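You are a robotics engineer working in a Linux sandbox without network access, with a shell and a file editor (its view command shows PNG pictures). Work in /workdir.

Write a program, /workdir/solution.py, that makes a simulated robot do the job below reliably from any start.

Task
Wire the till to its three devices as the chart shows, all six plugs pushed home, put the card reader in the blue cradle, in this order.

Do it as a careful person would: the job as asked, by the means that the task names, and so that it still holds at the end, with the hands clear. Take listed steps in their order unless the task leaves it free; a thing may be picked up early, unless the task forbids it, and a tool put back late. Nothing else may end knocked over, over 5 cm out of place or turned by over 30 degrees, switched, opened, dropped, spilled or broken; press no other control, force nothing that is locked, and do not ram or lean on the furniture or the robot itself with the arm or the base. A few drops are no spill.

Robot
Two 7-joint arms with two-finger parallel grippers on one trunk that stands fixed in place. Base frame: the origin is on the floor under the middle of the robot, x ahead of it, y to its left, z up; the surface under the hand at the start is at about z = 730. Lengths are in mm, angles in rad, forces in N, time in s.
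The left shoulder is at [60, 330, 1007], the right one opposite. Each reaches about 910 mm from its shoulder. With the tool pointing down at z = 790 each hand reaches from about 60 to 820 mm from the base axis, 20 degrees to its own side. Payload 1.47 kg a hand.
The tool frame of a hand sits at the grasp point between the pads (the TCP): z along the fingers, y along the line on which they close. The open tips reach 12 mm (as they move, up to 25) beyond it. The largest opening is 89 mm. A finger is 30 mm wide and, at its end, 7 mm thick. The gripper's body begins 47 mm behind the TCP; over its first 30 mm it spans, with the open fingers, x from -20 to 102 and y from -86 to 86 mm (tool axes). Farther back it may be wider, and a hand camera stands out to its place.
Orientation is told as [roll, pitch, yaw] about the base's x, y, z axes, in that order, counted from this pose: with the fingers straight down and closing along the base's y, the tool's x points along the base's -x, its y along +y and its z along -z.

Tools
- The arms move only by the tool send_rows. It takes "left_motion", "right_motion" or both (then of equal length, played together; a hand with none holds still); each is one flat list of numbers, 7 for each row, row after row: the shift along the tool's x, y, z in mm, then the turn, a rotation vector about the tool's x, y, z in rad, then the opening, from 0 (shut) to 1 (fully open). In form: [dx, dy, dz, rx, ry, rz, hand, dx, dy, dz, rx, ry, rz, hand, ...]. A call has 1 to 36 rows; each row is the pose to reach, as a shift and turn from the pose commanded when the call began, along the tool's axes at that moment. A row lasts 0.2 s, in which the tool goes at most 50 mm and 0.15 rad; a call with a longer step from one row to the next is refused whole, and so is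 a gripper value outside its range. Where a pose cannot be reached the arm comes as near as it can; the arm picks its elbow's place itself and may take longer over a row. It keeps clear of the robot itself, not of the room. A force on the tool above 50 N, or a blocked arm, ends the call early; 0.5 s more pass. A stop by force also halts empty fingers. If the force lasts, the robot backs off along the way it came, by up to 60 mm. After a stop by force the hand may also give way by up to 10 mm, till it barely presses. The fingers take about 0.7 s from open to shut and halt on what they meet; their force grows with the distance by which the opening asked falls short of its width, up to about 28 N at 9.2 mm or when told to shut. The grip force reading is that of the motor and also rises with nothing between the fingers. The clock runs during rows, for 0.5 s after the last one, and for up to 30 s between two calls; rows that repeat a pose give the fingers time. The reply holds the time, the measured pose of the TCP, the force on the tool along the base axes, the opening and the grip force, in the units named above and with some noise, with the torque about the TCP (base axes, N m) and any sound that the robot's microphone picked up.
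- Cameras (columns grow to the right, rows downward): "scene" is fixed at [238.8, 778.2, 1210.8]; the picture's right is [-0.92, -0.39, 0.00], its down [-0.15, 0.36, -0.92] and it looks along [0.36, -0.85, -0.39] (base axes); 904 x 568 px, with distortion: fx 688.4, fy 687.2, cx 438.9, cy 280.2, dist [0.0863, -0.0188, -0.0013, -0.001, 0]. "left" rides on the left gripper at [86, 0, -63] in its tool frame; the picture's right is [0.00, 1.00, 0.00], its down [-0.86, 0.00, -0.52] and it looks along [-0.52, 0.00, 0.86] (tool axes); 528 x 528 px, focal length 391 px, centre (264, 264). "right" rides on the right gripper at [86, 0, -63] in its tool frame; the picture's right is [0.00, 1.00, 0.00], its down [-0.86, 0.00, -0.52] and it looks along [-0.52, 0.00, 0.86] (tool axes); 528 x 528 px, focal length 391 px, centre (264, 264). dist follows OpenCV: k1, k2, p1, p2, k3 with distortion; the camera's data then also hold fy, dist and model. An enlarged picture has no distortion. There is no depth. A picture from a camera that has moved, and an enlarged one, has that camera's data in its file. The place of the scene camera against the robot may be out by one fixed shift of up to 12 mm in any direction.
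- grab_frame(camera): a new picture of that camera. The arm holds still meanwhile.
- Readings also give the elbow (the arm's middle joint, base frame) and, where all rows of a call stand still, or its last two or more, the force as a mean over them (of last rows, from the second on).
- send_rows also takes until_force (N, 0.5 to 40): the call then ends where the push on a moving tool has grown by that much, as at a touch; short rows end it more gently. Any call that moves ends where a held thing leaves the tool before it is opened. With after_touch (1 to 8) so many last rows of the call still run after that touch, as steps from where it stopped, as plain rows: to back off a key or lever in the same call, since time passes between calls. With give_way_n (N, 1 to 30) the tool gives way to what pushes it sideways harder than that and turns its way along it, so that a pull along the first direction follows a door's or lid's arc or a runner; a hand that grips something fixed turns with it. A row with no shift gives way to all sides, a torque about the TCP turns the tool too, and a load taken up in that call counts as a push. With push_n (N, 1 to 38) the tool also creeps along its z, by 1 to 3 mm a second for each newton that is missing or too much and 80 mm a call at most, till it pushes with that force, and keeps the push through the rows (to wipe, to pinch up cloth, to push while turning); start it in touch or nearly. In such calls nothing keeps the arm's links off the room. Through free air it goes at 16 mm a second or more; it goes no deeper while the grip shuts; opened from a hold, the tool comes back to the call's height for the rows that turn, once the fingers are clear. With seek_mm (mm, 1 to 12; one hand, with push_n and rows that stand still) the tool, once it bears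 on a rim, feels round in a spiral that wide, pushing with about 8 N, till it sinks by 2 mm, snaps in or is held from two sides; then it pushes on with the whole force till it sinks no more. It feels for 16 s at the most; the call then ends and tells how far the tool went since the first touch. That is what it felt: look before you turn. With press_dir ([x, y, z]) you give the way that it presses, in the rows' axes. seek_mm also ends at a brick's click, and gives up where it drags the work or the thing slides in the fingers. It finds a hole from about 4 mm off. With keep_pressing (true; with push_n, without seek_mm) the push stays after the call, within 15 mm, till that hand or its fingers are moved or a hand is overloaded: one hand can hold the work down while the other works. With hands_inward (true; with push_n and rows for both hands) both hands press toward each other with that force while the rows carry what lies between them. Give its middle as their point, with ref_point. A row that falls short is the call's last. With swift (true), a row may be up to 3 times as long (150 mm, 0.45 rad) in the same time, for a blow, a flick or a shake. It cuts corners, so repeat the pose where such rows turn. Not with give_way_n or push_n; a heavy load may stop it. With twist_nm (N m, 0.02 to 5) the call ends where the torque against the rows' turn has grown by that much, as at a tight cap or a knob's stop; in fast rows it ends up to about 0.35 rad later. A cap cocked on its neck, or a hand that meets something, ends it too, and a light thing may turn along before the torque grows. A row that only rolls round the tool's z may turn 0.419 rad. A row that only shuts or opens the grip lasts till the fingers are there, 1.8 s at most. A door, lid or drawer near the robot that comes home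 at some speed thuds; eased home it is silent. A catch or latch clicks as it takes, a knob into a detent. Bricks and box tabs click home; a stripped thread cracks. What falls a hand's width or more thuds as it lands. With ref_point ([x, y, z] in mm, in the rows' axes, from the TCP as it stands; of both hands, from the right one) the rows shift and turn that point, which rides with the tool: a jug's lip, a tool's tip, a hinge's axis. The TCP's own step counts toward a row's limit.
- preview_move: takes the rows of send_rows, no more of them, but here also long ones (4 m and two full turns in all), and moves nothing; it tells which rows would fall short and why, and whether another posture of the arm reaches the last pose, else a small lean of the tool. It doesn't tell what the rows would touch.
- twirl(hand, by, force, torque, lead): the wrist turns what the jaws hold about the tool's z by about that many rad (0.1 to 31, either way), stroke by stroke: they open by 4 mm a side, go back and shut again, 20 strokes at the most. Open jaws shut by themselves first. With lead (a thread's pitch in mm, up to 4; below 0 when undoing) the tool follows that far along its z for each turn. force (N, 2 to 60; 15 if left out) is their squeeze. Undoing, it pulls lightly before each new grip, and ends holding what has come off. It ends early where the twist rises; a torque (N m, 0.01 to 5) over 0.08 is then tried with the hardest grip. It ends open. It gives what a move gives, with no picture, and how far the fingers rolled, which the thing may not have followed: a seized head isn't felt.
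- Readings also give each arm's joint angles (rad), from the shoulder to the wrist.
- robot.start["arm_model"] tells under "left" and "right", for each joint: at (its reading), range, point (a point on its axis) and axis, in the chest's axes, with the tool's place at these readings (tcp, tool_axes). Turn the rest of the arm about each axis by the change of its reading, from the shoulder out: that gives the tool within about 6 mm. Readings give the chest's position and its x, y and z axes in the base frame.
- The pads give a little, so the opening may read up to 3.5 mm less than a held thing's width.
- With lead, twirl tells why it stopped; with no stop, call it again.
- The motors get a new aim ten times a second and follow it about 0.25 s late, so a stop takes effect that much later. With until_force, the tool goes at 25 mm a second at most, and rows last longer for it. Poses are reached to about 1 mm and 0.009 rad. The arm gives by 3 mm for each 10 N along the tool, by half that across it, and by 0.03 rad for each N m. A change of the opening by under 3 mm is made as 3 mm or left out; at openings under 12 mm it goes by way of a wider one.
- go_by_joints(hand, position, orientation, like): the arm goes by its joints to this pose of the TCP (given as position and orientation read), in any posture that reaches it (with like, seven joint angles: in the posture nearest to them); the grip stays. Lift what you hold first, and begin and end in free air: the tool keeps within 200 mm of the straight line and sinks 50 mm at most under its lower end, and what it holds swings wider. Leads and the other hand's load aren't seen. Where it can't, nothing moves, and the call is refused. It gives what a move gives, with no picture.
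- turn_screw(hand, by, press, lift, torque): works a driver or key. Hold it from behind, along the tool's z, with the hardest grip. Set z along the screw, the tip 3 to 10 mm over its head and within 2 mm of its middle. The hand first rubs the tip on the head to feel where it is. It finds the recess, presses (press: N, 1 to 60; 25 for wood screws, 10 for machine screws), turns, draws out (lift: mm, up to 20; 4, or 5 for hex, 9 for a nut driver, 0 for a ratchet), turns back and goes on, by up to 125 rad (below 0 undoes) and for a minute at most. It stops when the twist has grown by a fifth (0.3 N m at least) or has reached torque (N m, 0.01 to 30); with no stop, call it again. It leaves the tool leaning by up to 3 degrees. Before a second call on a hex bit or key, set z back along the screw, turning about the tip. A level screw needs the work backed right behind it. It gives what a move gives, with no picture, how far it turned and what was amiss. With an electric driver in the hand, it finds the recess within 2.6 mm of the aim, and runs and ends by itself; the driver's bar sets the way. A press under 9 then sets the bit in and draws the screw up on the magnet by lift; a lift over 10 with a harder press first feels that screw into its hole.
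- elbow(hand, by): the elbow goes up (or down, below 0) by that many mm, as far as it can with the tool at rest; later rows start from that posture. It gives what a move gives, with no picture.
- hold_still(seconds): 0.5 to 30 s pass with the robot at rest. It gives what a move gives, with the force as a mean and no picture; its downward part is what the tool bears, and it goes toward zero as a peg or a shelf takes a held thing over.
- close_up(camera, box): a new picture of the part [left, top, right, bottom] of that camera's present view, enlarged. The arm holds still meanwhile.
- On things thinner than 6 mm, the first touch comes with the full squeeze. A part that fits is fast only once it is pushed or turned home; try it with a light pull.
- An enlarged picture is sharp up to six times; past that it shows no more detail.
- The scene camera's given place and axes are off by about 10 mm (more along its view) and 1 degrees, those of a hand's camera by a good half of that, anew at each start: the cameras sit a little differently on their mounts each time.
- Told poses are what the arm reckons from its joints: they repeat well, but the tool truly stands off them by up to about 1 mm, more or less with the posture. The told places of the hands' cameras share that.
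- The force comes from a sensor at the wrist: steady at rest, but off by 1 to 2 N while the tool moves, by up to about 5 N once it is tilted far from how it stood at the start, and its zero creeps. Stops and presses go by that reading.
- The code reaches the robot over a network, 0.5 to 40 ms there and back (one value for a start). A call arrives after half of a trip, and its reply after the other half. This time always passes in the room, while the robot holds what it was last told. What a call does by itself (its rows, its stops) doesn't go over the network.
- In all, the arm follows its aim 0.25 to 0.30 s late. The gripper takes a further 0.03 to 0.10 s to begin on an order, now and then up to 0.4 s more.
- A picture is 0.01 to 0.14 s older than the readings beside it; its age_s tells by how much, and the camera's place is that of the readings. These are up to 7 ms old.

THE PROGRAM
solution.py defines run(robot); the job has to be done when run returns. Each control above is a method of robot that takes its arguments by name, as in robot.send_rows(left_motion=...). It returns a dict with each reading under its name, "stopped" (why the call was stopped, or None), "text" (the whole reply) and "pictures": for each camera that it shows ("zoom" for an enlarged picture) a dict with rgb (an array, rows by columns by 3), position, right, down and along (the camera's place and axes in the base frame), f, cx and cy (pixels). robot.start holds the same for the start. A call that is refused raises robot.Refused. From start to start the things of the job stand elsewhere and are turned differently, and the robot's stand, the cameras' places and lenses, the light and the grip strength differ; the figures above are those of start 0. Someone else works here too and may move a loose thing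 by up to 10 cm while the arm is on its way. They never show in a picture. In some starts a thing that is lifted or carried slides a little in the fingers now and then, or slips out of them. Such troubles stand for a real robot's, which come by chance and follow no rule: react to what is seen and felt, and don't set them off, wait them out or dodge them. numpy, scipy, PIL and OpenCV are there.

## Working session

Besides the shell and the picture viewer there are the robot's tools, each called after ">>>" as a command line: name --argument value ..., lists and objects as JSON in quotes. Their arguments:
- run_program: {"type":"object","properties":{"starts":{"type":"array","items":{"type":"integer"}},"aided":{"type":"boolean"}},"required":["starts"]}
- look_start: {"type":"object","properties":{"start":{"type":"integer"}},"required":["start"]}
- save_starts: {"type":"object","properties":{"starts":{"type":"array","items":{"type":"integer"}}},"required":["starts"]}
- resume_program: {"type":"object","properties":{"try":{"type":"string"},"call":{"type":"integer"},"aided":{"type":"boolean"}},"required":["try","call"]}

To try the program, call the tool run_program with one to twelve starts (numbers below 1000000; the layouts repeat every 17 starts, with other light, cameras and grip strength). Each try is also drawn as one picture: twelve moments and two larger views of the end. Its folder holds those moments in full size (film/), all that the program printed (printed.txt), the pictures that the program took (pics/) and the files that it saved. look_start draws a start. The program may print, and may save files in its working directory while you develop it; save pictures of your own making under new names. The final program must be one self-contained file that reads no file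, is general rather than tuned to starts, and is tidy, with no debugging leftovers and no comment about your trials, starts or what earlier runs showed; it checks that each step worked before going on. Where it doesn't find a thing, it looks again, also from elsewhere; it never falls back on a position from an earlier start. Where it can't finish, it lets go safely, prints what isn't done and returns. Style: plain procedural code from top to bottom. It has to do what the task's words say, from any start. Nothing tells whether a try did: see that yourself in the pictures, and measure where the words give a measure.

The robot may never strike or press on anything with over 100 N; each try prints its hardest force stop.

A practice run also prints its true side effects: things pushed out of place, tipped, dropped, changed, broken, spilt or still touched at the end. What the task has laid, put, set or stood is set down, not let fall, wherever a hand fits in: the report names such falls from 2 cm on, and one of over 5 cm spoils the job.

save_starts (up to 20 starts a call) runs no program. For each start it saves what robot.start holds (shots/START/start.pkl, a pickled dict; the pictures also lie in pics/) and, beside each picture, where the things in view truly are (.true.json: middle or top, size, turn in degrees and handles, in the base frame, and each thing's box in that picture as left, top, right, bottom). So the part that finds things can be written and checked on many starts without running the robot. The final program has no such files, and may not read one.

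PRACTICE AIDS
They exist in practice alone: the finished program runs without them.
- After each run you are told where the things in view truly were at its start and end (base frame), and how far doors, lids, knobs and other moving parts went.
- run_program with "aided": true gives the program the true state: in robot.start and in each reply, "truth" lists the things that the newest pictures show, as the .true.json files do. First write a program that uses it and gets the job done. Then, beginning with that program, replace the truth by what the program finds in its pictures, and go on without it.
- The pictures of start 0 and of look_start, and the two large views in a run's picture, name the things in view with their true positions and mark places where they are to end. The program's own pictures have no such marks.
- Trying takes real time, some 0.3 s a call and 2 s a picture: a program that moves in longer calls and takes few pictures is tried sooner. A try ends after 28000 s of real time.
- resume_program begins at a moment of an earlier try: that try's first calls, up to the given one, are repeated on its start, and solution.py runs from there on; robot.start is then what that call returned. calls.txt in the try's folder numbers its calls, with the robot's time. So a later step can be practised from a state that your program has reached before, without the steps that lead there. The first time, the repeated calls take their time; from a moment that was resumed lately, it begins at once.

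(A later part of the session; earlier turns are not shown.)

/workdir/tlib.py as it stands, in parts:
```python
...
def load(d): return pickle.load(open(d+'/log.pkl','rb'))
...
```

```bash
cd /workdir && cat src/h_do.py
```

```text
# ---------------------------------------------------------------- handling

def over_table(hand, opening):
    """Height of the fingertips' lowest corner over the table."""
    place, axes = tool_pose(hand)
    return (place + axes[:, 2] * finger_reach(opening))[2] - 15 * abs(axes[2, 0]) - state["table"]


def lower(hand, depth, force=3.0):
    """Go gently down by `depth` at most; tells whether something was touched."""
    goal = shifted(tool_pose(hand), -depth * Z)
    if depth > 14 and not move(hand, shifted(goal, 10 * Z), step=5.0, until_force=force + 1):
        return True
    move(hand, goal, step=1.5, until_force=force)
    return bool(state["reply"]["stopped"])


def let_go(hand, opening):
    """Open the fingers and draw them off the way they came."""
    set_fingers(hand, opening)
    move(hand, backed(tool_pose(hand), 20), step=5.0, until_force=8.0)
    move(hand, backed(tool_pose(hand), 50))
    state["load"] = None


def set_down(hand, opening):
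    """Lower what the hand holds until it rests, and let go."""
    if grip_width(hand) > 2:
        lower(hand, max(over_table(hand, grip_width(hand)), 0) + 3)
    let_go(hand, opening)


def hover(grip):
    """Bring the hand over its grip with the fingers ready, and take a picture."""
    hand, above = grip["hand"], backed(grip["tool"], HOVER)
    if not (travel(hand, above, grip["wrist"]) or move(hand, above)):
        return None
    return look(hand)


def reaimed(grip, pose):
    """The same grip on a thing that has been seen more exactly, leaning with it if there is room; or None."""
    along, height, lean, flip = grip["style"]
    for share in (1.0, 0.5, 0.0):
        tool = grip_pose(pose, grip["width"], along, height, lean - share * dip(pose) * (1 - 2 * flip), flip)
        print('  reaim', (tool[0] - grip['tool'][0]).round(1), round(angle_between(tool[1], grip['tool'][1]), 3), round(dip(pose), 2))  #D
        as_planned = np.linalg.norm(tool[0] - grip["tool"][0]) < 8 and angle_between(tool[1], grip["tool"][1]) < 0.15
        if as_planned or (clearance(way_in(tool), grip["opening"], grip["boxes"]) > 1
                          and path_strain(grip["hand"], [tool], grip["wrist"])[1] < MOST_STRAIN):
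            return dict(grip, tool=tool)
    return None


def reach_down(grip):
    """Bring the open fingers down round a thing; a low grip takes its height from a touch of the table."""
    hand, height = grip["hand"], grip["style"][1]
    move(hand, backed(grip["tool"], HOVER - 25), opening=grip["opening"], rest=2)
    move(hand, backed(grip["tool"], 35), step=20.0)
    if not move(hand, backed(grip["tool"], 7), step=5.0, until_force=4.0):
        return False
    if height > CABLE_HEIGHT:
        return move(hand, grip["tool"], step=2.0, until_force=4.0) or tool_pose(hand)[0][2] < grip["tool"][0][2] + 2.5
    move(hand, shifted(grip["tool"], 4 * Z), step=2.0, until_force=4.0)
    touched = lower(hand, over_table(hand, grip["opening"]) + 3.5)
    error = over_table(hand, grip["opening"])
    print('  touch', touched, round(error + state['table'], 1))  #D
    if touched and abs(state["table"] + error - state["origin"][2] - 0.5) < 3:
        state["table"] += error
    move(hand, shifted(tool_pose(hand), (height + 0.8) * Z))
    return error < 6


def see_loose_plug(view, plug):
    """A plug's pose from close by, or None. A twisted cable may hold its rear off the table."""
    colour, guess = plug["colour"], plug["pose"]
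    trial = fit_plug(view, colour, guess, np.diag([4, 4, 0.5, 0.03, 0.2, 0.15]))[0]
    if dip(trial):
        guess = shifted(trial, along_sight(view, trial[0], guess[0][2] + 12 * abs(dip(trial))))
    pose, seen = fit_plug(view, colour, guess, np.diag([4, 4, 0.2, 0.03, 0.05, 0.15]))
    check_truth(colour + ' plug', pose, seen)  #D
    if seen <= 0.4:
        return None
    if plug["socket"] in state["ajar"]:
        return pose[0] + 0.7 * PLUG_LENGTH * pose[1][1, 0] * Y, plug["pose"][1]
    return pose[0], turned(heading(pose[1][:, 0]), dip(pose))


def take_plug(plug, grip):
    """Pick a plug up by its sides; gives the grip as it turned out, or None."""
    view = hover(grip)
    pose = view and see_loose_plug(view, plug)
    grip = pose and reaimed(grip, pose)
    if grip is None:
        return None
    hand = grip["hand"]
    if reach_down(grip):
        state["load"] = grip
        width = set_fingers(hand, 0.0)
        print('  width', width)  #D
        if width > grip["width"] + 1.2 and over_table(hand, width) < CABLE_HEIGHT:
            set_fingers(hand, grip["opening"])
            move(hand, shifted(tool_pose(hand), 4.5 * Z))
            width = set_fingers(hand, 0.0)
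        if -3.0 < width - grip["width"] < 1.2:
            if grip["style"][1] < CABLE_HEIGHT:
                pose = shifted(pose, along_sight(view, pose[0], state["table"] + PLUG_HEIGHT / 2 + 12 * abs(dip(pose))))
            grip["hold"] = compose(inverse(tool_pose(hand)), pose)
            return grip
    let_go(hand, grip["opening"])
    return None


def still_held(grip):
    return -4 < grip_width(grip["hand"]) - grip["width"] < 0.11 * grip["width"]


def held_pose(grip):
    return compose(tool_pose(grip["hand"]), grip["hold"])


def haul(hand, pose, step):
    """A move with a load. If the load catches, the move ends and that is noted."""
    arrived = move(hand, pose, step=step, until_force=CARRY_FORCE)
    state["caught"] |= bool(state["reply"]["stopped"])
    return arrived


def carry(grip, poses, step=25.0):
    """Take the held thing through these poses, stopping if it catches or slips out."""
    return all(haul(grip["hand"], holding(grip, pose), step) and still_held(grip) for pose in poses)


def way_to(grip, goal, height, back):
    """Poses that lift the held thing to `height`, keep it `back` from the devices and end over the goal."""
    start, limit = held_pose(grip), state["origin"][0] - back
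    up = np.array([start[0][0], start[0][1], state["table"] + height])
    poses = [(up, start[1])]
    if up[0] > limit + 5:
        poses.append((np.r_[limit, up[1:]], start[1]))
    return poses + [(np.array([min(goal[0][0], limit), goal[0][1], up[2]]), goal[1])]


def see_in_hand(grip, colour, view):
    """Measure how the plug has slid or tipped between the fingers; tells whether it was seen."""
    tool, (place, axes) = tool_pose(grip["hand"]), grip["hold"]
    expected = compose(tool, (place * [1, 0, 1], axes))
    sight = unit((expected[0] - camera_pose(view)[0]) @ expected[1])
    spread = np.diag([0.0, 0.3, 0.0, 0.01, 0.2, 0.01])
    spread[:3, 0], spread[:3, 2] = 5.0 * np.cross(sight, Y), 0.2 * sight
    pose, seen = fit_plug(view, colour, expected, spread, flanks=False)
    print('  in hand', (pose[0] - expected[0]).round(2), cv2.Rodrigues(expected[1].T @ pose[1])[0].ravel().round(3), seen)  #D
    if seen > 0.25:
        grip["hold"] = compose(inverse(tool), pose if angle_between(pose[1], expected[1]) > 0.045 else (pose[0], expected[1]))
    return seen > 0.25


def creep(hand, shift):
    """A small step on from the pose last commanded; gives the force on the tool afterwards."""
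    row = [*(tool_pose(hand)[1].T @ shift).tolist(), 0.0, 0.0, 0.0, state["opening"][hand] / FULL_OPENING]
    return np.array(act("send_rows", **{hand + "_motion": row})[hand + "_ft_force"])


def press(grip, socket):
    """Step the plug ahead, giving way sideways, until it has snapped home or will go no farther.

    Tells whether it is in the hole at all, and not just bearing on the face beside it.
    """
    hand, home = grip["hand"], seated_pose(socket)[0]
    free, load, heard, touch = creep(hand, 0 * X), np.zeros(3), len(state["heard"]), np.inf
    for _ in range(40):
        load = creep(hand, np.r_[1.0, np.clip(0.12 * load[1:], -0.5, 0.5)]) - free
        depth = (held_pose(grip)[0] - home)[0]
        touch = min(touch, depth) if -load[0] > 2 else np.inf if -load[0] < 1 else touch
        snapped = "snap" in state["heard"][heard:]
        entered = snapped or socket in state["ajar"] or depth - touch > 2
        print('  press', (held_pose(grip)[0] - home).round(1), load.round(1), 'SNAP' * snapped, cv2.Rodrigues(held_pose(grip)[1])[0].ravel().round(3))  #D
        if -load[0] > (14 if snapped else PUSH_FORCE if entered else 11.5) or depth > 9 or not still_held(grip):
            break
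    creep(hand, 0.16 * load[0] * X)
    if snapped:
        state["snapped"].add(socket)
    return entered


def line_up(grip, socket):
    """Hold the plug before its socket and measure both in one picture; tells whether the push can follow."""
    hand, colour = grip["hand"], socket[0]
    if not carry(grip, [shifted(seated_pose(socket), np.array([-LEADS[colour]["tip"] - 29, 0, -1.5]))], step=5.0):
        return False
    view = look(hand, held_pose(grip)[0] + 8 * X, 70.0)
    seen = see_in_hand(grip, colour, view)
    place = find_socket([view], colour, state["sockets"][socket], 1.5)
    show_in_hand(view, grip, colour, place)  #D
    if place is not None:
        print('  socket slid', (0.7 * along_sight(view, place, state["table"] + SOCKET_HEIGHT)).round(2))  #D
        state["sockets"][socket] = place + 0.7 * along_sight(view, place, state["table"] + SOCKET_HEIGHT)
        state["origin"][0] += 0.4 * (state["sockets"][socket] - state["origin"])[0]
    return seen and clearance([holding(grip, seated_pose(socket))], grip["width"], fixed_boxes(DEVICE_BOXES)) > 2


def push_home(grip, socket):
    """Feel for the hole round where it was seen and push the plug in; tells whether it went in."""
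    hand, tip, home = grip["hand"], LEADS[socket[0]]["tip"], seated_pose(socket)
    haul(hand, holding(grip, shifted(home, -(tip + 12) * X)), 4.0)
    for across, up in ((0, 0), (0, 0), (0, 1.8), (0, -1.8), (1.7, 0), (-1.7, 0), (0, 3.6), (0, -3.6)):
        for gap in (7.0, 5.0, 3.0):
            move(hand, holding(grip, shifted(home, np.array([-tip - gap, across, up]))), step=2.0)
        print('  try', socket, across, up)  #D
        if press(grip, socket):
            return True
        # The face tells how far ahead the plug really is; a picture's error lies along the line of sight.
        error = (held_pose(grip)[0] - home[0])[0] + tip - 1
        grip["hold"] = compose(inverse(tool_pose(hand)), shifted(held_pose(grip), np.clip(error, -6, 6) * np.array([-1, 0, 0.5])))
        print('  face error', round(error, 1))  #D
        move(hand, shifted(tool_pose(hand), -7 * X), step=2.0, until_force=25.0)
        if not still_held(grip):
            break
    return False


def leave_in_socket(grip, socket):
    let_go(grip["hand"], grip["width"] + 16)
    return note_socket(grip["hand"], socket)


def draw_out(grip, socket):
    """Pull a plug that will not snap home straight out again; tells whether it came."""
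    hand, start = grip["hand"], tool_pose(grip["hand"])
    move(hand, shifted(start, -40 * X), step=2.0, until_force=25.0)
    if not still_held(grip) or tool_pose(hand)[0][0] > start[0][0] - 20:
        return False
    state["seated"].discard(socket)
    del state["ajar"][socket]
    state["heard"] = ""
    return True


def insert_plug(plan):
    socket = plan["thing"]["socket"]
    grip = take_plug(plan["thing"], plan["grip"])
    if grip is None:
        return False
    if socket in state["ajar"]:
        press(grip, socket)
        if socket in state["snapped"] or not draw_out(grip, socket):
            return leave_in_socket(grip, socket)
    if carry(grip, way_to(grip, shifted(seated_pose(socket), -60 * X), 48.0, 75.0)) and line_up(grip, socket) and push_home(grip, socket):
        return leave_in_socket(grip, socket)
    if still_held(grip) and held_pose(grip)[0][0] > state["origin"][0] - 100:
        carry(grip, [shifted(held_pose(grip), (state["origin"][0] - 110 - held_pose(grip)[0][0]) * X)])
    set_down(grip["hand"], grip["opening"])
    return False


def shift_plug(plan):
    grip = take_plug(plan["thing"], plan["grip"])
    if grip is None:
        return False
    arrived = carry(grip, way_to(grip, plan["spot"], 42.0, 75.0))
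    set_down(grip["hand"], grip["opening"])
    return arrived


def pull_plug(plan):
    grip, colour = plan["grip"], plan["thing"]["colour"]
    pose = compose(grip["tool"], grip["hold"])
    view = hover(grip)
    if view is None:
        return False
    points = patch(pose, (-12, 12), (-9, 9), 1.0)
    cable = points[sample(tint(view, colour)[1].astype(np.float32), pixels(view, points[None]))[0] > 0.5]
    grip = reaimed(grip, (cable.mean(axis=0), pose[1])) if len(cable) > 40 else None
    if grip is None:
        return False
    hand, drawn = grip["hand"], False
    if reach_down(grip):
        state["load"] = grip
        if 0.5 < set_fingers(hand, 0.0) < 6:
            start = shifted(tool_pose(hand), 4 * Z)
            drawn = move(hand, start) and haul(hand, shifted(start, plan["spot"][0] - plan["thing"]["pose"][0]), 5.0)
    let_go(hand, grip["opening"])
    return drawn


def see_reader_in_hand(grip):
    """The reader's pose in the tool frame as a picture shows it, or None."""
    guesses = [nudged(held_pose(grip), np.array([slide, 0, drop, 0, pitch, 0])) for slide, drop, pitch in itertools.product(
        np.arange(-60.0, 61.0, 4.0), np.arange(-12.0, 7.0, 2.0), np.arange(-0.45, 0.46, 0.075))]
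    pose = fit_reader(look(grip["hand"]), guesses, np.array([6, 1, 3, 0.02, 0.1, 0.02]))
    if pose: print('  reader in hand', (pose[0] - held_pose(grip)[0]).round(1), cv2.Rodrigues(held_pose(grip)[1].T @ pose[1])[0].ravel().round(3))  #D
    return pose and compose(inverse(tool_pose(grip["hand"])), pose)


def gripped_as_seen(grip):
    """Whether the reader just gripped lies where it was seen from above; a doubtful case passes at its second try."""
    seen = see_reader_in_hand(grip)
    miss = np.linalg.norm(seen[0] - grip["hold"][0]) if seen else 0.0
    if seen and miss < 7:
        grip["sight error"] = compose(inverse(seen), grip["hold"])
        return True
    return miss < 15 and setbacks(held_pose(grip)[0], grip["hand"]) > 0


def follow_slide(grip):
    """Take in how the reader has slid or tipped between the fingers since they shut on it."""
    seen = see_reader_in_hand(grip)
    hold = seen and compose(seen, grip.get("sight error", (np.zeros(3), np.eye(3))))
    if hold and (np.linalg.norm(hold[0] - grip["hold"][0]) > 3 or angle_between(hold[1], grip["hold"][1]) > 0.04):
        grip["hold"] = hold


def see_lying_reader(view, reader):
    """The reader's pose from close by, or None if it has been moved."""
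    guesses = [shifted(reader["pose"], np.array(shift)) for shift in itertools.product(np.arange(-6.0, 7.0, 2.0), repeat=3)]
    return fit_reader(view, guesses, np.array([4, 4, 3, 0.06, 0.06, 0.1]))


def take_reader(reader, grip):
    """Pick the reader up by its sides, if it still lies as it was seen; gives the grip as it turned out, or None."""
    view = hover(grip)
    pose = view and see_lying_reader(view, reader)
    if pose: check_truth('card reader', pose, 0)  #D
    grip = pose and reaimed(grip, pose)
    if grip is None:
        return None
    hand = grip["hand"]
    if reach_down(grip):
        state["load"] = grip
        set_fingers(hand, 0.0)
        grip["hold"] = compose(inverse(tool_pose(hand)), pose)
        if still_held(grip) and gripped_as_seen(grip):
            return grip
    let_go(hand, grip["opening"])
    return None


def put_back(grip, pose):
    """Return the reader to where it was taken from, over the cables and plugs, and set it down."""
    if still_held(grip):
        height = max(held_pose(grip)[0][2] + 5 - state["table"], READER_SIZE[2] / 2 + 37)
        if carry(grip, way_to(grip, level(pose), height, 77.0)):
            carry(grip, [(np.r_[pose[0][:2], state["table"] + height], level(pose)[1])])
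    set_down(grip["hand"], grip["opening"])


def shift_reader(plan):
    grip = take_reader(plan["thing"], plan["grip"])
    if grip is None:
        return False
    rise = max(plan["thing"]["pose"][0][2] - plan["spot"][0][2], 0.0) + 20
    arrived = carry(grip, way_to(grip, plan["spot"], READER_SIZE[2] / 2 + rise, 75.0) + [shifted(plan["spot"], 20 * Z)])
    set_down(grip["hand"], grip["opening"])
    return arrived


def drag_reader(plan):
    grip, view = plan["grip"], hover(plan["grip"])
    if not (view and see_lying_reader(view, plan["thing"])):
        return False
    hand, draw = grip["hand"], plan["spot"][0] - plan["thing"]["pose"][0]
    move(hand, backed(grip["tool"], HOVER - 25), opening=0.0, rest=4)
    move(hand, backed(grip["tool"], 10), step=5.0, until_force=4.0)
    drawn = lower(hand, 16.0) and move(hand, shifted(tool_pose(hand), draw), step=4.0, push_n=6.0)
    move(hand, backed(tool_pose(hand), 50))
    return drawn


def lies_in_cradle(hand):
    """Whether the reader is seen lying flat on the floor of the cradle's pocket."""
    travel(hand, looking_at(pocket_middle() + 14 * Z, 250, 0.8, 0.0))
    pose = find_reader(look(hand))
    if pose is None:
        return False
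    offset = pose[0] - pocket_middle()
    print('  in cradle?', offset.round(1), pose[1][:, 2].round(3))  #D
    return bool(np.all(np.abs(offset) < [10, 7, 4]) and pose[1][2, 2] > np.cos(0.07))


def lay_in_pocket(grip, pocket):
    """Lower the reader from over the pocket, lined up anew if it bears on the rim; tells whether it got down."""
    for _ in range(3):
        follow_slide(grip)
        if not carry(grip, [shifted(pocket, 23 * Z)]):
            break
        lower(grip["hand"], 27.0)
        print('  lowered', (held_pose(grip)[0] - pocket[0]).round(1))  #D
        if held_pose(grip)[0][2] < pocket[0][2] + 4.5:
            return True
        carry(grip, [shifted(pocket, 27 * Z)])
    return False


def cradle_reader(plan):
    grip = take_reader(plan["thing"], plan["grip"])
    if grip is None:
        return False
    start, pocket = held_pose(grip), pocket_pose(grip)
    over = shifted(pocket, 27 * Z)
    if np.linalg.norm(start[0] - pocket[0]) < 50:
        arrived = carry(grip, [(np.r_[start[0][:2], max(over[0][2], start[0][2] + 5)], start[1]), over])
    else:
        before = shifted(over, -165 * X)
        arrived = carry(grip, way_to(grip, before, max(start[0][2] - state["table"] + 15, READER_SIZE[2] / 2 + 37), 77.0))
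        if arrived:
            follow_slide(grip)
            arrived = carry(grip, [before, over])
    if arrived and lay_in_pocket(grip, pocket):
        let_go(grip["hand"], READER_SIZE[1] + 14)
        state["stowed"] = lies_in_cradle(grip["hand"])
    else:
        put_back(grip, start)
    return state["stowed"]


# ---------------------------------------------------------------- the job

def perform(plan):
    """Carry out a plan and remember a failure.

    Plugs that may have been tugged loose are due for a look and a push; once the last is in, all are looked at.
    """
    target = plan["thing"].get("socket")
    if target in state["ajar"]:
        state["repushes"].append(target)
    print('DO', plan['do'].__name__, plan['thing'].get('colour', ''), plan['thing'].get('socket', ''), plan['grip']['hand'], np.round(plan['grip']['style'], 2), plan['thing']['pose'][0].round(), plan['spot'][0].round() if 'spot' in plan else '', 'call', state['calls'])  #D
    done = plan["do"](plan)
    print('RESULT', done)  #D
    if not done:
        state["setbacks"].append((compose(plan["grip"]["tool"], plan["grip"]["hold"])[0], plan["grip"]["hand"]))
    if "spot" in plan:
        state["shifts"].append(target)
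    tugged = {socket for socket in state["seated"]
              if "pop" in state["heard"] or (state["caught"] and socket[0] == plan["thing"].get("colour"))}
    all_in = target and len(state["seated"]) == len(SOCKETS)
    inspect(SOCKETS if all_in else tugged | ({target} & set(state["ajar"])))
    state["ajar"] = {socket: seated_pose(socket) for socket in tugged & state["seated"]} | state["ajar"]
    state.update(heard="", caught=False)


def work():
    """Look, plan one step and do it, until a last look shows the job done or nothing more can be tried."""
    idle = 0
    for _ in range(45):
        scene = survey()
        if (state["stowed"] and not not_home()) or idle == 2:
            return
        plan = plan_wiring(scene) if not_home() else plan_stowing(scene)
        idle = 0 if plan else idle + 1
        if plan:
            perform(plan)


def run(robot):
    state.clear()
    state.update(robot=robot, reply=robot.start, opening=dict.fromkeys(SIDE, FULL_OPENING), table=730.0, busy="left",
                 camera_fix={}, lens={}, wood={}, seated=set(), snapped=set(), ajar={}, stowed=False, heard="",
                 caught=False, setbacks=[], shifts=[], repushes=[], series=[], load=None)
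    start_debug()  #D
    try:
        if find_devices():
            work()
        else:
            print("Not done: the till's sockets were not found.")
    except robot.Refused as refusal:
        print("The robot refused a move:", refusal)
        if state["load"]:
            set_down(state["load"]["hand"], state["load"]["opening"])
    for hand in SIDE:
        rest(hand)
    for colour, device in not_home():
        print(f"Not done: the {colour} plug is not home in the {device}.")
    if not state["stowed"]:
        print("Not done: the card reader is not in its cradle.")
    elif not not_home():
        print("The till is wired and the card reader lies in its cradle.")
```

```bash
cd /workdir && cat src/g_a_grips.py src/y_debug.py tlib.py ed.py build.sh
```

```text
# ---------------------------------------------------------------- grips

def finger_reach(opening):
    """How far the fingertips stand beyond the TCP."""
    return np.interp(opening, [0, 18, 31, 58, 89], [24.1, 24.9, 24.6, 21.3, 12.0])


def gripper_points(opening):
    """Points on the fingers, the gripper's body and its camera, in the tool frame."""
    tip, inner = finger_reach(opening), opening / 2
    sections = [(-15, 15, inner + 7, tip), (-15, 15, inner + 7, tip - 9), (-15, 15, inner + 14, tip - 11),
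                (-15, 15, inner + 15, tip - 23), (-17, 17, inner + 20, tip - 35), (-20, 20, inner + 27, tip - 47),
                (-20, 20, 53 + 0.37 * opening, -37 - 0.29 * opening), (-28, 28, 53 + 0.37 * opening, -80), (-37, 37, 50, -137),
                (-57, -34, 17, -73), (-57, -34, 17, -115), (40, 102, 45, -62), (40, 115, 45, -95)]
    points = [(x, y, z) for low, high, half, z in sections for x in np.linspace(low, high, 5) for y in (-half, half)]
    points += [(x, y, z) for low, high, half, z in sections[6:] for x in (low, high) for y in (-half / 2, 0, half / 2)]
    return np.array(points + [(x, y, tip) for x in (-15, 0, 15) for y in (-inner, inner)])


def clearance(poses, opening, boxes):
    points = gripper_points(opening)
    return distance_to(np.concatenate([place + points @ axes.T for place, axes in poses]), boxes)


def backed(tool, distance):
    return shifted(tool, -distance * tool[1][:, 2])


def level(pose):
    return pose[0], turned(heading(pose[1][:, 0]))


def way_in(tool):
    return [backed(tool, distance) for distance in (0, 12, 25, 45, HOVER)]


def dip(pose):
    """How far a thing lies nose down; little counts as nothing."""
    angle = -float(np.arcsin(pose[1][2, 0]))
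    return angle if abs(angle) > 0.13 else 0.0


def grip_pose(pose, width, along, height, lean, flip):
    """The tool pose with the shut fingertips `height` over the table, on a thing at this pose."""
    axes = tool_axes(heading(pose[1][:, 0]) + flip * np.pi, lean)
    tips = pose[0] + along * level(pose)[1][:, 0]
    tips[2] = state["table"] + height + 15 * abs(np.sin(lean))
    return tips - finger_reach(width) * axes[:, 2], axes


def on_cable(scene, tool, width, opening):
    """Whether a cable lies where the fingers come down and shut."""
    tips = level((tool[0] + finger_reach(opening) * tool[1][:, 2], tool[1]))
    sides = [patch(tips, (-17, 17), (side * (width / 2 + 4), side * (opening / 2 + 9))) for side in (-1, 1)]
    return on_map(scene["cables"], np.concatenate(sides)).sum() > 2


def grips(scene, thing, pose, width, openings, styles):
    """Ways for either hand to take hold at a pose without touching anything else, the easiest first.

    A style is (shift along the thing, the tips' height, lean of the tool, whether it faces backward, its cost).
    """
    found, boxes = [], obstacles(scene, thing)
    for along, height, lean, flip, cost in styles:
        tool = grip_pose(pose, width, along, height, lean, flip)
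        rooms = [(clearance(way_in(tool), opening, boxes), opening) for opening in openings
                 if height > CABLE_HEIGHT or not on_cable(scene, tool, width, opening)]
        room, opening = max(rooms, key=lambda pair: min(pair[0], 4.0) + 0.01 * pair[1], default=(0.0, None))
        if room < 1.0:
            continue
        for hand, wrist in itertools.product(SIDE, (-2.5, 2.5)):
            joints, strain = path_strain(hand, [overhead(backed(tool, HOVER)), backed(tool, HOVER), tool], wrist)
            if strain < MOST_STRAIN:
                found.append({"hand": hand, "wrist": joints[6], "tool": tool, "hold": compose(inverse(tool), level(pose)),
                              "width": width, "opening": opening, "style": (along, height, lean, flip), "strain": strain, "boxes": boxes,
                              "cost": cost + 0.3 * max(6.0 - room, 0) + setbacks(pose[0], hand) + 0.05 * (hand != state["busy"])})
    return sorted(found, key=lambda grip: grip["cost"] + grip["strain"])


def setbacks(place, hand):
    """What earlier failures near this place add to the cost of trying there again."""
    return sum(1.0 + (hand == then) for spot, then in state["setbacks"] if np.linalg.norm(spot - place) < 15)


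def holding(grip, pose):
    """The tool pose that puts the held thing at this pose."""
    return compose(pose, inverse(grip["hold"]))


def carry_cost(grip, poses, boxes):
    """The cost of a grip that also has to bring its thing through these poses."""
    tools = [holding(grip, pose) for pose in poses]
    room = clearance(tools + [backed(tools[-1], 40)], grip["width"] + 14, boxes)
    if room < 1.0:
        return np.inf
    return grip["cost"] + 0.3 * max(5.0 - room, 0) + max(grip["strain"], path_strain(grip["hand"], tools, grip["wrist"])[1])


def cheapest(grips, poses, boxes):
    """The plan with the best of these grips for bringing a thing through the poses, or None."""
    plans = [{"grip": grip, "cost": carry_cost(grip, poses, boxes)} for grip in grips]
    return min((plan for plan in plans if np.isfinite(plan["cost"])), key=lambda plan: plan["cost"], default=None)


import time, pickle  #D
def trace(control, arguments):  #D
    r = state["reply"]; hand = arguments.get('hand') or ('left' if 'left_motion' in arguments else 'right' if 'right_motion' in arguments else state.get('last_hand', 'left')); state['last_hand'] = hand; state['calls'] = state.get('calls', 0) + 1  #D
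    extra = [l for l in r['text'].split('\n') if 'heard' in l or 'went since' in l or 'short' in l]  #D
    opts = {k: v for k, v in arguments.items() if k in ('until_force', 'push_n', 'seek_mm')}  #D
    if control != 'hold_still': print(f"   {r['time_s']:.0f} {hand[0]} {control[:4]} {r[hand + '_position']} {r[hand + '_orientation']} F{r[hand + '_ft_force']} w{r[hand + '_gripper_width']} j3,7 {r[hand + '_joint angles'][2]},{r[hand + '_joint angles'][6]} {opts or ''} {(r['stopped'] or '')[:110]} {extra or ''}")  #D
import builtins  #D
def print(*a):  #D
    line = ' '.join(str(b) for b in a)  #D
    if 'logfile' in state: state['logfile'].write(line + '\n'); state['logfile'].flush()  #D
    if 'logfile' not in state or line.startswith(('Not done', 'The ')): builtins.print(line)  #D
def start_debug():  #D
    state['logfile'] = open('log.txt', 'w'); state['n'] = 0; state['truth'] = []; state['t0'] = time.time(); robot = state['robot']  #D
    for name in ('grab_frame', 'close_up'):  #D
        def wrapped(f=getattr(robot, name), **k):  #D
            r = f(**k); state['calls'] = state.get('calls', 0) + 1; state['truth'] = r.get('truth', []); return r  #D
        setattr(robot, name, wrapped)  #D
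def keep(name, image, data):  #D
    state['n'] = state.get('n', 0) + 1; name = f"d{state['n']:02d}_{name}"; print('  saved', name, 'real', round(time.time() - state.get('t0', 0)))  #D
    cv2.imwrite(name + '.jpg', np.clip(image, 0, 255).astype('u1')[:, :, ::-1])  #D
    slim = lambda v: {k: (x.astype('u1') if k == 'rgb' else x) for k, x in v.items() if k not in ('balanced', 'grey', 'redness')}  #D
    data = dict(data, views=[slim(v) for v in data['views']], state={k: v for k, v in state.items() if k not in ('robot', 'logfile', 'lens', 'reply', 'load')}, reply={k: v for k, v in state['reply'].items() if k != 'pictures'})  #D
    pickle.dump(data, open(name + '.pkl', 'wb'))  #D
def check_truth(name, pose, score):  #D
    T = [t for t in state.get('truth', []) if t['name'] == name]  #D
    cen = pose[0] + (pose[1][:, 0] * (LEADS[name.split()[0]]['tip'] - 10) / 2 if 'plug' in name else 0)  #D
    if T: t = min(T, key=lambda t: np.linalg.norm(cen - t['centre'])); print('  truth', name, (cen - t['centre']).round(1), round((np.degrees(heading(pose[1][:, 0])) - t['yaw'] + 90) % 360 - 180, 1), t['centre'], t['tilt'], round(score, 2))  #D
def show_scene(scene, views):  #D
    low, high = state['origin'][:2] + FREE_STRETCH + [[-30, 0], [0, 0]]; grid = table_grid(low, high, 1.0, 4.0)  #D
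    nearest = np.argmin([np.abs(grid[..., 1] - v['told'][0][1]) + 1e4 * ~in_picture(v, pixels(v, grid)) for v in views], axis=0)  #D
    im = np.ascontiguousarray(sum(sample(v['rgb'], pixels(v, grid)) * (nearest == i)[..., None] for i, v in enumerate(views)).astype('u1'))  #D
    for t in scene['plugs'] + ([scene['reader']] if scene['reader'] else []):  #D
        (p, R), h = t['box']; q = p + np.array([[1, 1, 0], [1.3, 0, 0], [1, -1, 0], [-1, -1, 0], [-1, 1, 0]]) * (h + 3) @ R.T  #D
        cv2.polylines(im, [(q[:, :2] - low)[:, ::-1].round().astype('i4')], True, (0, 255, 0))  #D
    for c in scene['courses'].values(): im[tuple(np.clip((c[::5, :2] - low).round().astype(int), 0, np.array(im.shape[:2]) - 1).T)] = 255  #D
    state['im'] = im[::-1, ::-1] if 'logfile' not in state else None  #D
    print('  covering', {a[0] + '<' + b[0]: round(float(v), 1) for (a, b), v in scene['covering'].items() if v > 0.05})  #D
    print('SCENE', len(views), [(p['colour'][0], *(p['pose'][0] - state['origin']).round().astype(int).tolist(), round(np.degrees(heading(p['pose'][1][:, 0]))), round(float(p['score']), 2)) for p in scene['plugs']])  #D
    if 'logfile' in state: keep('scene', im[::-1, ::-1], dict(views=views))  #D
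def show_in_hand(view, grip, colour, place):  #D
    im = view['rgb'].astype('u1').copy(); pose = held_pose(grip); v, u = np.mgrid[0:528:2, 0:528:2]  #D
    near = np.hypot(u - pixels(view, pose[0])[0], v - pixels(view, pose[0])[1]) < 190; sp = np.c_[u[near], v[near]][::3]  #D
    gap = passing(colour, pose, camera_pose(view)[0], rays(view, sp))[0]; im[tuple(sp[np.abs(gap) < .12].T[::-1])] = (0, 255, 0)  #D
    if place is not None:  #D
        h = np.array(LEADS[colour]['hole']) / 2; cv2.polylines(im, [pixels(view, place + np.array([[0, a * h[0], b * h[1]] for a, b in ((1, 1), (1, -1), (-1, -1), (-1, 1))])).round().astype('i4')], True, (0, 255, 255))  #D
    print('  cam in tool', compose(inverse(tool_pose(grip['hand'])), view['told'])[0].round(2), (cv2.Rodrigues(CAMERA_AXES.T @ tool_pose(grip['hand'])[1].T @ view['told'][1])[0].ravel() * 1000).round(1))  #D
    check_truth(colour + ' plug', pose, 0); keep('hand', im[::-1, ::-1], dict(views=[view], grip=grip, colour=colour))  #D
import pickle,glob,time,sys
for f in sorted(glob.glob('/workdir/src/[a-y]_*.py')): exec(open(f).read())
def load(d): return pickle.load(open(d+'/log.pkl','rb'))
def setup(L,pre='far'):
    state['camera_fix']={}
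    for l in L: l['v']=as_view(l['hand'],l['pic'])
    for h in SIDE: state['camera_fix'][h]=calibrate_camera([l['v'] for l in L if l['name']==pre+h])
def truth(L,name): return [t for t in L[-1]['r']['truth'] if t['name']==name]
def rect(v,o,a,b,na,nb,s,grid=10,gam=.7):
    A,B=np.meshgrid(np.arange(-na,na,s),np.arange(-nb,nb,s))
    im=sample(v['rgb'],pixels(v,np.array(o,float)+A[...,None]*np.array(a)+B[...,None]*np.array(b))); im=(255*(im/255)**gam).astype('u1')
    if grid:
        for g in np.arange(-(na//grid)*grid,na,grid):
            u=int(round((g+na)/s)); im[::6,u]=(0,255,0); cv2.putText(im,'%g'%g,(u,10),0,.35,(255,0,255))
        for g in np.arange(-(nb//grid)*grid,nb,grid):
            u=int(round((g+nb)/s)); im[u,::6]=(0,255,0); cv2.putText(im,'%g'%g,(0,u),0,.35,(255,0,255))
    return im
def save(ims,n,name='v/a.png'):
    ims=list(ims)
    while len(ims)%n: ims.append(ims[0]*0)
    cv2.imwrite(name,np.vstack([np.hstack(ims[i:i+n]) for i in range(0,len(ims),n)]).astype('u1')[:,:,::-1])
import json
def pic(path):
    d=json.load(open(path[:-4]+'.json')); d['rgb']=cv2.imread(path)[:,:,::-1].copy(); return d
def runviews(d,hand): return [as_view(hand,pic(f)) for f in sorted(glob.glob(f'/workdir/runs/{d}/pics/*_{hand}.png'))[1:5]]
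def restore(d,n,kind):
    D=pickle.load(open(glob.glob(f'/workdir/runs/{d}/d{n:02d}_{kind}.pkl')[0],'rb')); state.clear(); state.update(D['state']); state['reply']=D['reply']
    for v in D['views']: v['rgb']=v['rgb'].astype('f4'); v['grey']=v['rgb'].mean(2); v['redness']=v['rgb'][...,0]-v['rgb'][...,1]
    class R: start=pickle.load(open('/workdir/shots/0/start.pkl','rb'))
    state['robot']=R; state.setdefault('series',[]); state.setdefault('stowed',False)
    return D
def first(s):
    d=sorted(glob.glob(f'/workdir/runs/00[789]_start{s}'))[0].split('/')[-1]
    D=restore(d,1,'scene'); state.update(ajar={},snapped=set(),shifts=[])
    if s==6: state['camera_fix']['right']=np.array([5.5,4.2,14,-1.3,-5.2,-9])
    return D
def sub(p,a,b):
    s=open(p).read(); assert s.count(a)==1,(p,a,s.count(a)); open(p,'w').write(s.replace(a,b))
def between(p,a,b,new):
    s=open(p).read(); i=s.index(a); j=s.index(b,i) if b else len(s); open(p,'w').write(s[:i]+new+s[j:])
#!/bin/bash
cd /workdir
if [ "$1" = final ]; then cat src/[a-h]_*.py | grep -v '#D$' > solution.py; else cat src/[a-y]_*.py > solution.py; fi
python -c "import ast;ast.parse(open('solution.py').read())" && wc -l solution.py
```

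```bash
cd /workdir && cat src/e_things.py; ls runs | tail -40; ls runs/024_start308 runs/024_start308/pics | head -40
```

```text
# ---------------------------------------------------------------- plugs, cables and the reader

def table_grid(low, high, step, height):
    """Points on a level plane; rows run along x, columns along y."""
    xs, ys = np.arange(low[0], high[0], step), np.arange(low[1], high[1], step)
    return np.stack(np.broadcast_arrays(xs[:, None], ys[None, :], state["table"] + height), axis=-1)


def balanced(view):
    """Red, green and blue of a picture as shares of the table's own colour."""
    if "balanced" not in view:
        view["balanced"] = cv2.GaussianBlur(view["rgb"], (0, 0), 0.6) / state["wood"][view["hand"]]
    return np.moveaxis(view["balanced"], 2, 0)


def tint(view, colour):
    """How much of a lead's colour each pixel holds, and which pixels have that colour."""
    red, green, blue = balanced(view)
    if colour == "yellow":
        return green - blue, (green - blue > 0.3 * green + 0.04) & (green > 0.72 * red)
    if colour == "red":
        return red - green, (red - green > 0.3 * red + 0.03) & (blue < 0.85 * red)
    return blue - 1.25 * red, blue - 2.3 * red > 0.08


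def plug_distance(colour, local):
    """Signed distance from a plug's body with its sleeve and the start of its cable."""
    body = box_distance(local, np.array([PLUG_LENGTH, LEADS[colour]["width"], PLUG_HEIGHT]) / 2, PLUG_ROUNDING)
    behind, off_axis = -local[..., 0] - PLUG_LENGTH / 2, np.hypot(local[..., 1], local[..., 2])
    sleeve = np.maximum(off_axis - 4.1 + 0.12 * behind, np.maximum(-behind, behind - SLEEVE_LENGTH))
    cable = np.maximum(off_axis - 2.0, np.maximum(-behind, behind - 2 * SLEEVE_LENGTH))
    return np.minimum(body, np.minimum(sleeve, cable))


def passing(colour, pose, origin, directions):
    """How far each ray passes from the plug's surface, and at which point in the plug's own frame."""
    origin, directions = (origin - pose[0]) @ pose[1], directions @ pose[1]
    nearest = (np.array([-5.0, 0, 0]) - origin) @ directions.T
    points = origin + (nearest[:, None] + np.arange(-24.0, 25.0))[..., None] * directions[:, None]
    distances = plug_distance(colour, points)
    return distances.min(axis=1), points[np.arange(len(points)), distances.argmin(axis=1)]


def colour_edges(view, colour, middle):
    """Outline, to a part of a pixel, of what has a lead's colour near this point."""
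    strength, mask = tint(view, colour)
    per_mm = view["f"] / np.linalg.norm(middle - camera_pose(view)[0])
    near = np.hypot(*(np.indices(mask.shape) - pixels(view, middle)[::-1, None, None])) < 20 * per_mm
    if not (mask & near).any():
        return None
    full = np.percentile(strength[mask & near], 70)
    mask = (strength > 0.4 * full) & cv2.dilate(mask.astype(np.uint8), np.ones((7, 7))).astype(bool)
    outlines = cv2.findContours(mask.astype(np.uint8), cv2.RETR_LIST, cv2.CHAIN_APPROX_NONE)[0]
    spots = np.concatenate([outline[:, 0] for outline in outlines if len(outline) > 15] + [np.zeros((0, 2), int)])
    spots = spots[(np.linalg.norm(spots - pixels(view, middle), axis=1) < 40 * per_mm) & in_picture(view, spots, 5)]
    spots = spots[::len(spots) // 400 + 1]
    if len(spots) < 20:
        return None
    smooth = cv2.GaussianBlur(mask.astype(np.float32), (0, 0), 1.5)
    inward = unit(np.stack(np.gradient(smooth)[::-1], axis=-1)[spots[:, 1], spots[:, 0]])
    steps = np.linspace(-1, 1, 17) * np.clip(0.7 * per_mm, 2.0, 4.0)
    rise = np.gradient(sample(strength.astype(np.float32), spots[:, None] + steps[:, None] * inward[:, None]), axis=1)
    weights = np.maximum(rise - 0.4 * rise.max(axis=1, keepdims=True), 0) + 1e-9
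    sharp = rise.sum(axis=1) > 0.4 * full
    return (spots + (weights @ steps / weights.sum(axis=1))[:, None] * inward)[sharp] if sharp.sum() > 20 else None


def fit_plug(view, colour, guess, spread, flanks=True):
    """A plug's pose from its outline, and the share of the outline that was seen.

    The columns of `spread` are the shifts and turns, in the plug's axes, by which the guess may be out.
    The flanks are left out where the fingers shade them.
    """
    spots = colour_edges(view, colour, guess[0])
    if spots is None:
        return guess, 0.0
    origin, directions = camera_pose(view)[0], rays(view, spots)
    pixel = np.linalg.norm(guess[0] - origin) / view["f"]
    fine = 0.1 + 0.35 * pixel
    step = np.zeros(6)
    for gate in (6.0, 3.0, 0.5 + 2 * fine):
        gap, local = passing(colour, nudged(guess, spread @ step), origin, directions)
        used = (np.abs(gap) < gate) & (local[:, 0] > -PLUG_LENGTH / 2 - SLEEVE_LENGTH - 1)
        used &= flanks | (np.abs(local[:, 1]) < LEADS[colour]["width"] / 2 - PLUG_ROUNDING)
        if used.sum() < 15:
            return guess, 0.0
        weight = np.sqrt(30 / used.sum()) / fine

        def misfit(trial):
            gaps = passing(colour, nudged(guess, spread @ trial), origin, directions[used])[0]
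            return np.r_[weight * gaps / (1 + (3 * gaps / gate) ** 2) ** 0.25, trial]

        step = least_squares(misfit, step, xtol=1e-3, ftol=1e-3, max_nfev=20).x
    pose = nudged(guess, spread @ step)
    gap, local = passing(colour, pose, origin, directions)
    on_body = spots[(np.abs(gap) < 2.5 * fine) & (local[:, 0] > -PLUG_LENGTH / 2)] - pixels(view, pose[0])
    sectors = np.floor(np.arctan2(on_body[:, 1], on_body[:, 0]) / np.pi * 10)
    return pose, len(np.unique(sectors)) / 20


def aim_plug(view, colour, middle):
    """The way a plug lying near this point points: its sleeve and cable are behind it, nothing is ahead."""
    half = LEADS[colour]["width"] / 2
    inside = [(x, y, 1) for x in (-12, 0, 12) for y in (2.5 - half, half - 2.5)] + [(x, 0, 2) for x in (-19, -23, -27, -31)]
    outside = [(x, y, -1) for x in (-10, 0, 10) for y in (-half - 6, half + 6)] + [(25, y, -1) for y in (-5, 0, 5)]
    probes = np.array(inside + outside + [(-26, -9, -1), (-26, 9, -1)], float)
    mask = cv2.GaussianBlur(tint(view, colour)[1].astype(np.float32), (0, 0), 0.7)
    poses = [(middle + [dx, dy, 0], axes) for axes in map(turned, np.radians(np.arange(-180, 180, 10)))
             for dx in (-4, -2, 0, 2, 4) for dy in (-4, -2, 0, 2, 4)]
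    points = np.array([place + (probes * [1, 1, 0]) @ axes.T for place, axes in poses])
    scores = sample(mask, pixels(view, points)) @ probes[:, 2]
    return poses[scores.argmax()], scores.max() / probes[:, 2].clip(0).sum()


def hidden(view, points, boxes, margin):
    """Which points lie in or behind one of the boxes, as the camera sees them."""
    covered = np.zeros(view["rgb"].shape[:2], np.uint8)
    for pose, half in boxes:
        corners = pose[0] + (np.array(list(itertools.product((-1, 1), repeat=3))) * (half + margin)) @ pose[1].T
        cv2.fillConvexPoly(covered, cv2.convexHull(np.clip(pixels(view, corners), -9999, 9999).astype(np.int32)), 1)
    return sample(covered, pixels(view, points)) > 0


def find_plugs(view, colour, low, high, covers):
    """All plugs of a colour that lie on this part of the table, the plainest first."""
    grid = table_grid(low, high, 1.0, PLUG_HEIGHT / 2)
    mask = (sample(tint(view, colour)[1].astype(np.float32), pixels(view, grid)) > 0.5) & ~hidden(view, grid, covers, 1.0)
    depth = cv2.distanceTransform(cv2.morphologyEx(mask.astype(np.uint8), cv2.MORPH_CLOSE, np.ones((7, 7))), cv2.DIST_L2, 5)
    cores, count = ndimage.label(depth > 5.0)
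    found = []
    for label in range(1, count + 1):
        core = cores == label
        if 15 < core.sum() < 1200:
            guess, shape = aim_plug(view, colour, grid[core].mean(axis=0))
            if shape > 0.4:
                pose, seen = fit_plug(view, colour, guess, np.diag([4, 4, 1.0, 0.03, 0.05, 0.25]))
                if seen > 0.4 and shape + seen > 1.1:
                    found.append({"colour": colour, "pose": pose, "score": shape + seen})
    return sorted(found, key=lambda plug: -plug["score"])


@functools.cache
def reader_zones(step):
    """The screen, the white keys and the coloured keys: what to look at, a grid on the reader's top and its pattern."""
    top = np.stack(np.meshgrid(np.arange(-55, 56, step), np.arange(-25.5, 26, step), READER_SIZE[2] / 2, indexing="ij"), axis=-1)[:, :, 0]

    def field(x, y, half=(5.5, 7.1)):
        return 200 * special.ndtr(-box_distance(top[..., :2] - [x, y], np.array(half), 2.0) / 0.6)

    white = sum(field(x, y) - 0.4 * field(x, y, (3.5, 2.5)) for x in (1.5, -10.9, -23.3, -35.7) for y in (-15.8, 0.0, 15.8))
    coloured = field(-48.1, 15.8) + 0.25 * field(-48.1, 0.0) - 0.6 * field(-48.1, -15.8)
    along = top[:, 0, 0]
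    screen = field(31.8, 0.0, (18.6, 22.8))
    zones = [("grey", along > 9, screen), ("grey", (along > -42) & (along < 9), white), ("redness", along < -38, coloured)]
    return [(layer, top[rows], pattern[rows]) for layer, rows, pattern in zones]


def reader_misfits(view, poses, step, blur):
    """For each zone, how what is seen at each pose differs from the pattern, apart from contrast and an even glare."""
    places, axes = (np.array(part) for part in zip(*poses))
    misfits = []
    for layer, grid, pattern in reader_zones(step):
        points = grid.reshape(-1, 3)
        spots = pixels(view, places[:, None] + points @ axes.transpose(0, 2, 1))
        seen = ndimage.map_coordinates(view[layer], spots.transpose(2, 0, 1)[::-1], order=1, mode="nearest", output=float)
        both = np.r_[seen.reshape(-1, *pattern.shape), pattern[None]]
        both = ndimage.gaussian_filter(both, (0, blur / step, blur / step)).reshape(len(both), -1)
        glare = np.linalg.qr(points)[0]
        both -= both @ glare @ glare.T
        both /= np.sqrt(np.sum(both ** 2 + 4, axis=1, keepdims=True))
        misfits.append(both[:-1] - both[-1])
    return misfits


def fit_reader(view, guesses, spread):
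    """The reader's pose, refined from the best of some guesses that may be out by `spread`; or None."""
    rough = sum(np.sum(misfit ** 2, axis=1) for misfit in reader_misfits(view, guesses, 3.0, 1.5))
    for guess in (guesses[number] for number in np.argsort(rough)[:4] if rough[number] < 3.0):
        step = np.zeros(6)
        for blur in (2.0, 0.8):
            def misfit(trial):
                return np.r_[np.hstack(reader_misfits(view, [nudged(guess, trial * spread)], 1.0, blur))[0], 0.03 * trial]

            step = least_squares(misfit, step, xtol=1e-3, ftol=1e-4, max_nfev=20).x
        pose = nudged(guess, step * spread)
        print('  reader', pose[0].round(1), round(heading(pose[1][:, 0]), 2), pose[1][:2, 2].round(2), round(rough.min(), 2), [round(float(np.sum(zone ** 2)), 2) for zone in reader_misfits(view, [pose], 1.0, 0.8)])  #D
        if all(np.sum(zone ** 2) < 0.65 for zone in reader_misfits(view, [pose], 1.0, 0.8)):
            return pose
    return None


def find_reader(view):
    """The reader lying face up on the counter or on something there, traced from its green key; or None."""
    red, green, blue = balanced(view)
    _, _, sizes, middles = cv2.connectedComponentsWithStats(((green > 1.6 * red) & (green > blue)).astype(np.uint8))
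    camera, guesses = camera_pose(view)[0], []
    for area, ray in zip(sizes[1:, cv2.CC_STAT_AREA], rays(view, middles[1:])):
        for height in READER_SIZE[2] + np.arange(0.0, 70.0, 10.0):
            distance = (state["table"] + height - camera[2]) / ray[2]
            if distance > 0 and 30 < area * (distance / view["f"]) ** 2 / -ray[2] < 400:
                turns = [turned(yaw, pitch) for yaw in np.radians(np.arange(0, 360, 5)) for pitch in (0.0, -0.25, 0.25)]
                guesses += [(camera + distance * ray - axes @ [-48.1, -15.8, READER_SIZE[2] / 2], axes) for axes in turns]
    return fit_reader(view, guesses, np.array([4, 4, 5, 0.1, 0.1, 0.1])) if guesses else None


021_start104
021_start105
021_start109
021_start110
021_start113
021_start120
021_start123
021_start132
021_start133
022_start204
022_start205
022_start206
022_start207
022_start208
022_start209
022_start210
022_start211
022_start212
022_start213
022_start214
022_start215
023_start210
023_start216
023_start217
023_start218
023_start219
023_start220
024_start300
024_start301
024_start302
024_start303
024_start304
024_start305
024_start306
024_start307
024_start308
024_start309
024_start310
024_start311
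025_start308
runs/024_start308:
calls.txt
film
film.png
pics
printed.txt
solution.py

runs/024_start308/pics:
000_left.json
000_left.png
000_right.json
000_right.png
000_scene.json
000_scene.png
007_left.json
007_left.png
012_left.json
012_left.png
016_left.json
016_left.png
021_left.json
021_left.png
028_right.json
028_right.png
033_right.json
033_right.png
038_right.json
038_right.png
042_right.json
042_right.png
047_right.json
047_right.png
052_right.json
052_right.png
059_left.json
059_left.png
066_right.json
066_right.png
075_right.json
```

```bash
cd /workdir && cat > u1.py <<'EOF'
from tlib import *
import builtins, os
print_=builtins.print
def print(*a): pass
out={}
dirs=[os.path.basename(d) for d in sorted(glob.glob('runs/02[0-4]_start*'))]
seen=set()
for d in dirs:
    s=int(d.split('start')[1])
    if s in seen: continue
    seen.add(s)
    T=[]
    for f in glob.glob(f'shots/{s%17}/pics/000_*.true.json'): T+=json.load(open(f))['things']
    till=[t for t in T if t['name']=='till']
    out[d]=T
print_(len(out)); print_([ (t['name'],t['centre']) for t in out[dirs[0]]])
EOF
python u1.py; cat runs/024_start308/calls.txt | head -60
```

```text
53
1 2.8 s go_by_joints
2 3.6 s send_rows
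3 5.2 s go_by_joints
4 6.0 s send_rows
5 7.0 s hold_still
6 7.0 s grab_frame
7 9.1 s go_by_joints
8 9.9 s send_rows
9 10.9 s hold_still
10 10.9 s grab_frame
11 13.4 s go_by_joints
12 14.2 s send_rows
13 15.2 s hold_still
14 15.2 s grab_frame
15 17.4 s go_by_joints
16 18.1 s send_rows
17 19.2 s hold_still
18 19.2 s grab_frame
19 22.7 s go_by_joints
20 23.4 s send_rows
21 25.2 s go_by_joints
22 25.9 s send_rows
23 26.9 s hold_still
24 27.0 s grab_frame
25 29.1 s go_by_joints
26 29.9 s send_rows
27 30.9 s hold_still
28 30.9 s grab_frame
29 33.0 s go_by_joints
30 33.7 s send_rows
31 34.8 s hold_still
32 34.8 s grab_frame
33 36.4 s go_by_joints
34 37.1 s send_rows
35 38.1 s hold_still
36 38.2 s grab_frame
37 47.0 s go_by_joints
38 47.7 s send_rows
39 48.8 s hold_still
40 48.8 s grab_frame
41 50.8 s go_by_joints
42 51.6 s send_rows
43 52.6 s hold_still
44 52.6 s grab_frame
45 55.4 s go_by_joints
46 56.9 s send_rows
47 59.8 s go_by_joints
48 60.5 s send_rows
49 61.6 s hold_still
50 61.6 s grab_frame
51 71.1 s go_by_joints
52 71.9 s send_rows
53 73.6 s go_by_joints
54 74.8 s send_rows
55 75.8 s hold_still
56 75.8 s grab_frame
57 77.1 s send_rows
58 78.1 s send_rows
59 79.9 s send_rows
60 81.2 s send_rowsTraceback (most recent call last):
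  File "/workdir/u1.py", line 16, in <module>
    print_(len(out)); print_([ (t['name'],t['centre']) for t in out[dirs[0]]])
                                          ~^^^^^^^^^^
KeyError: 'centre'
```

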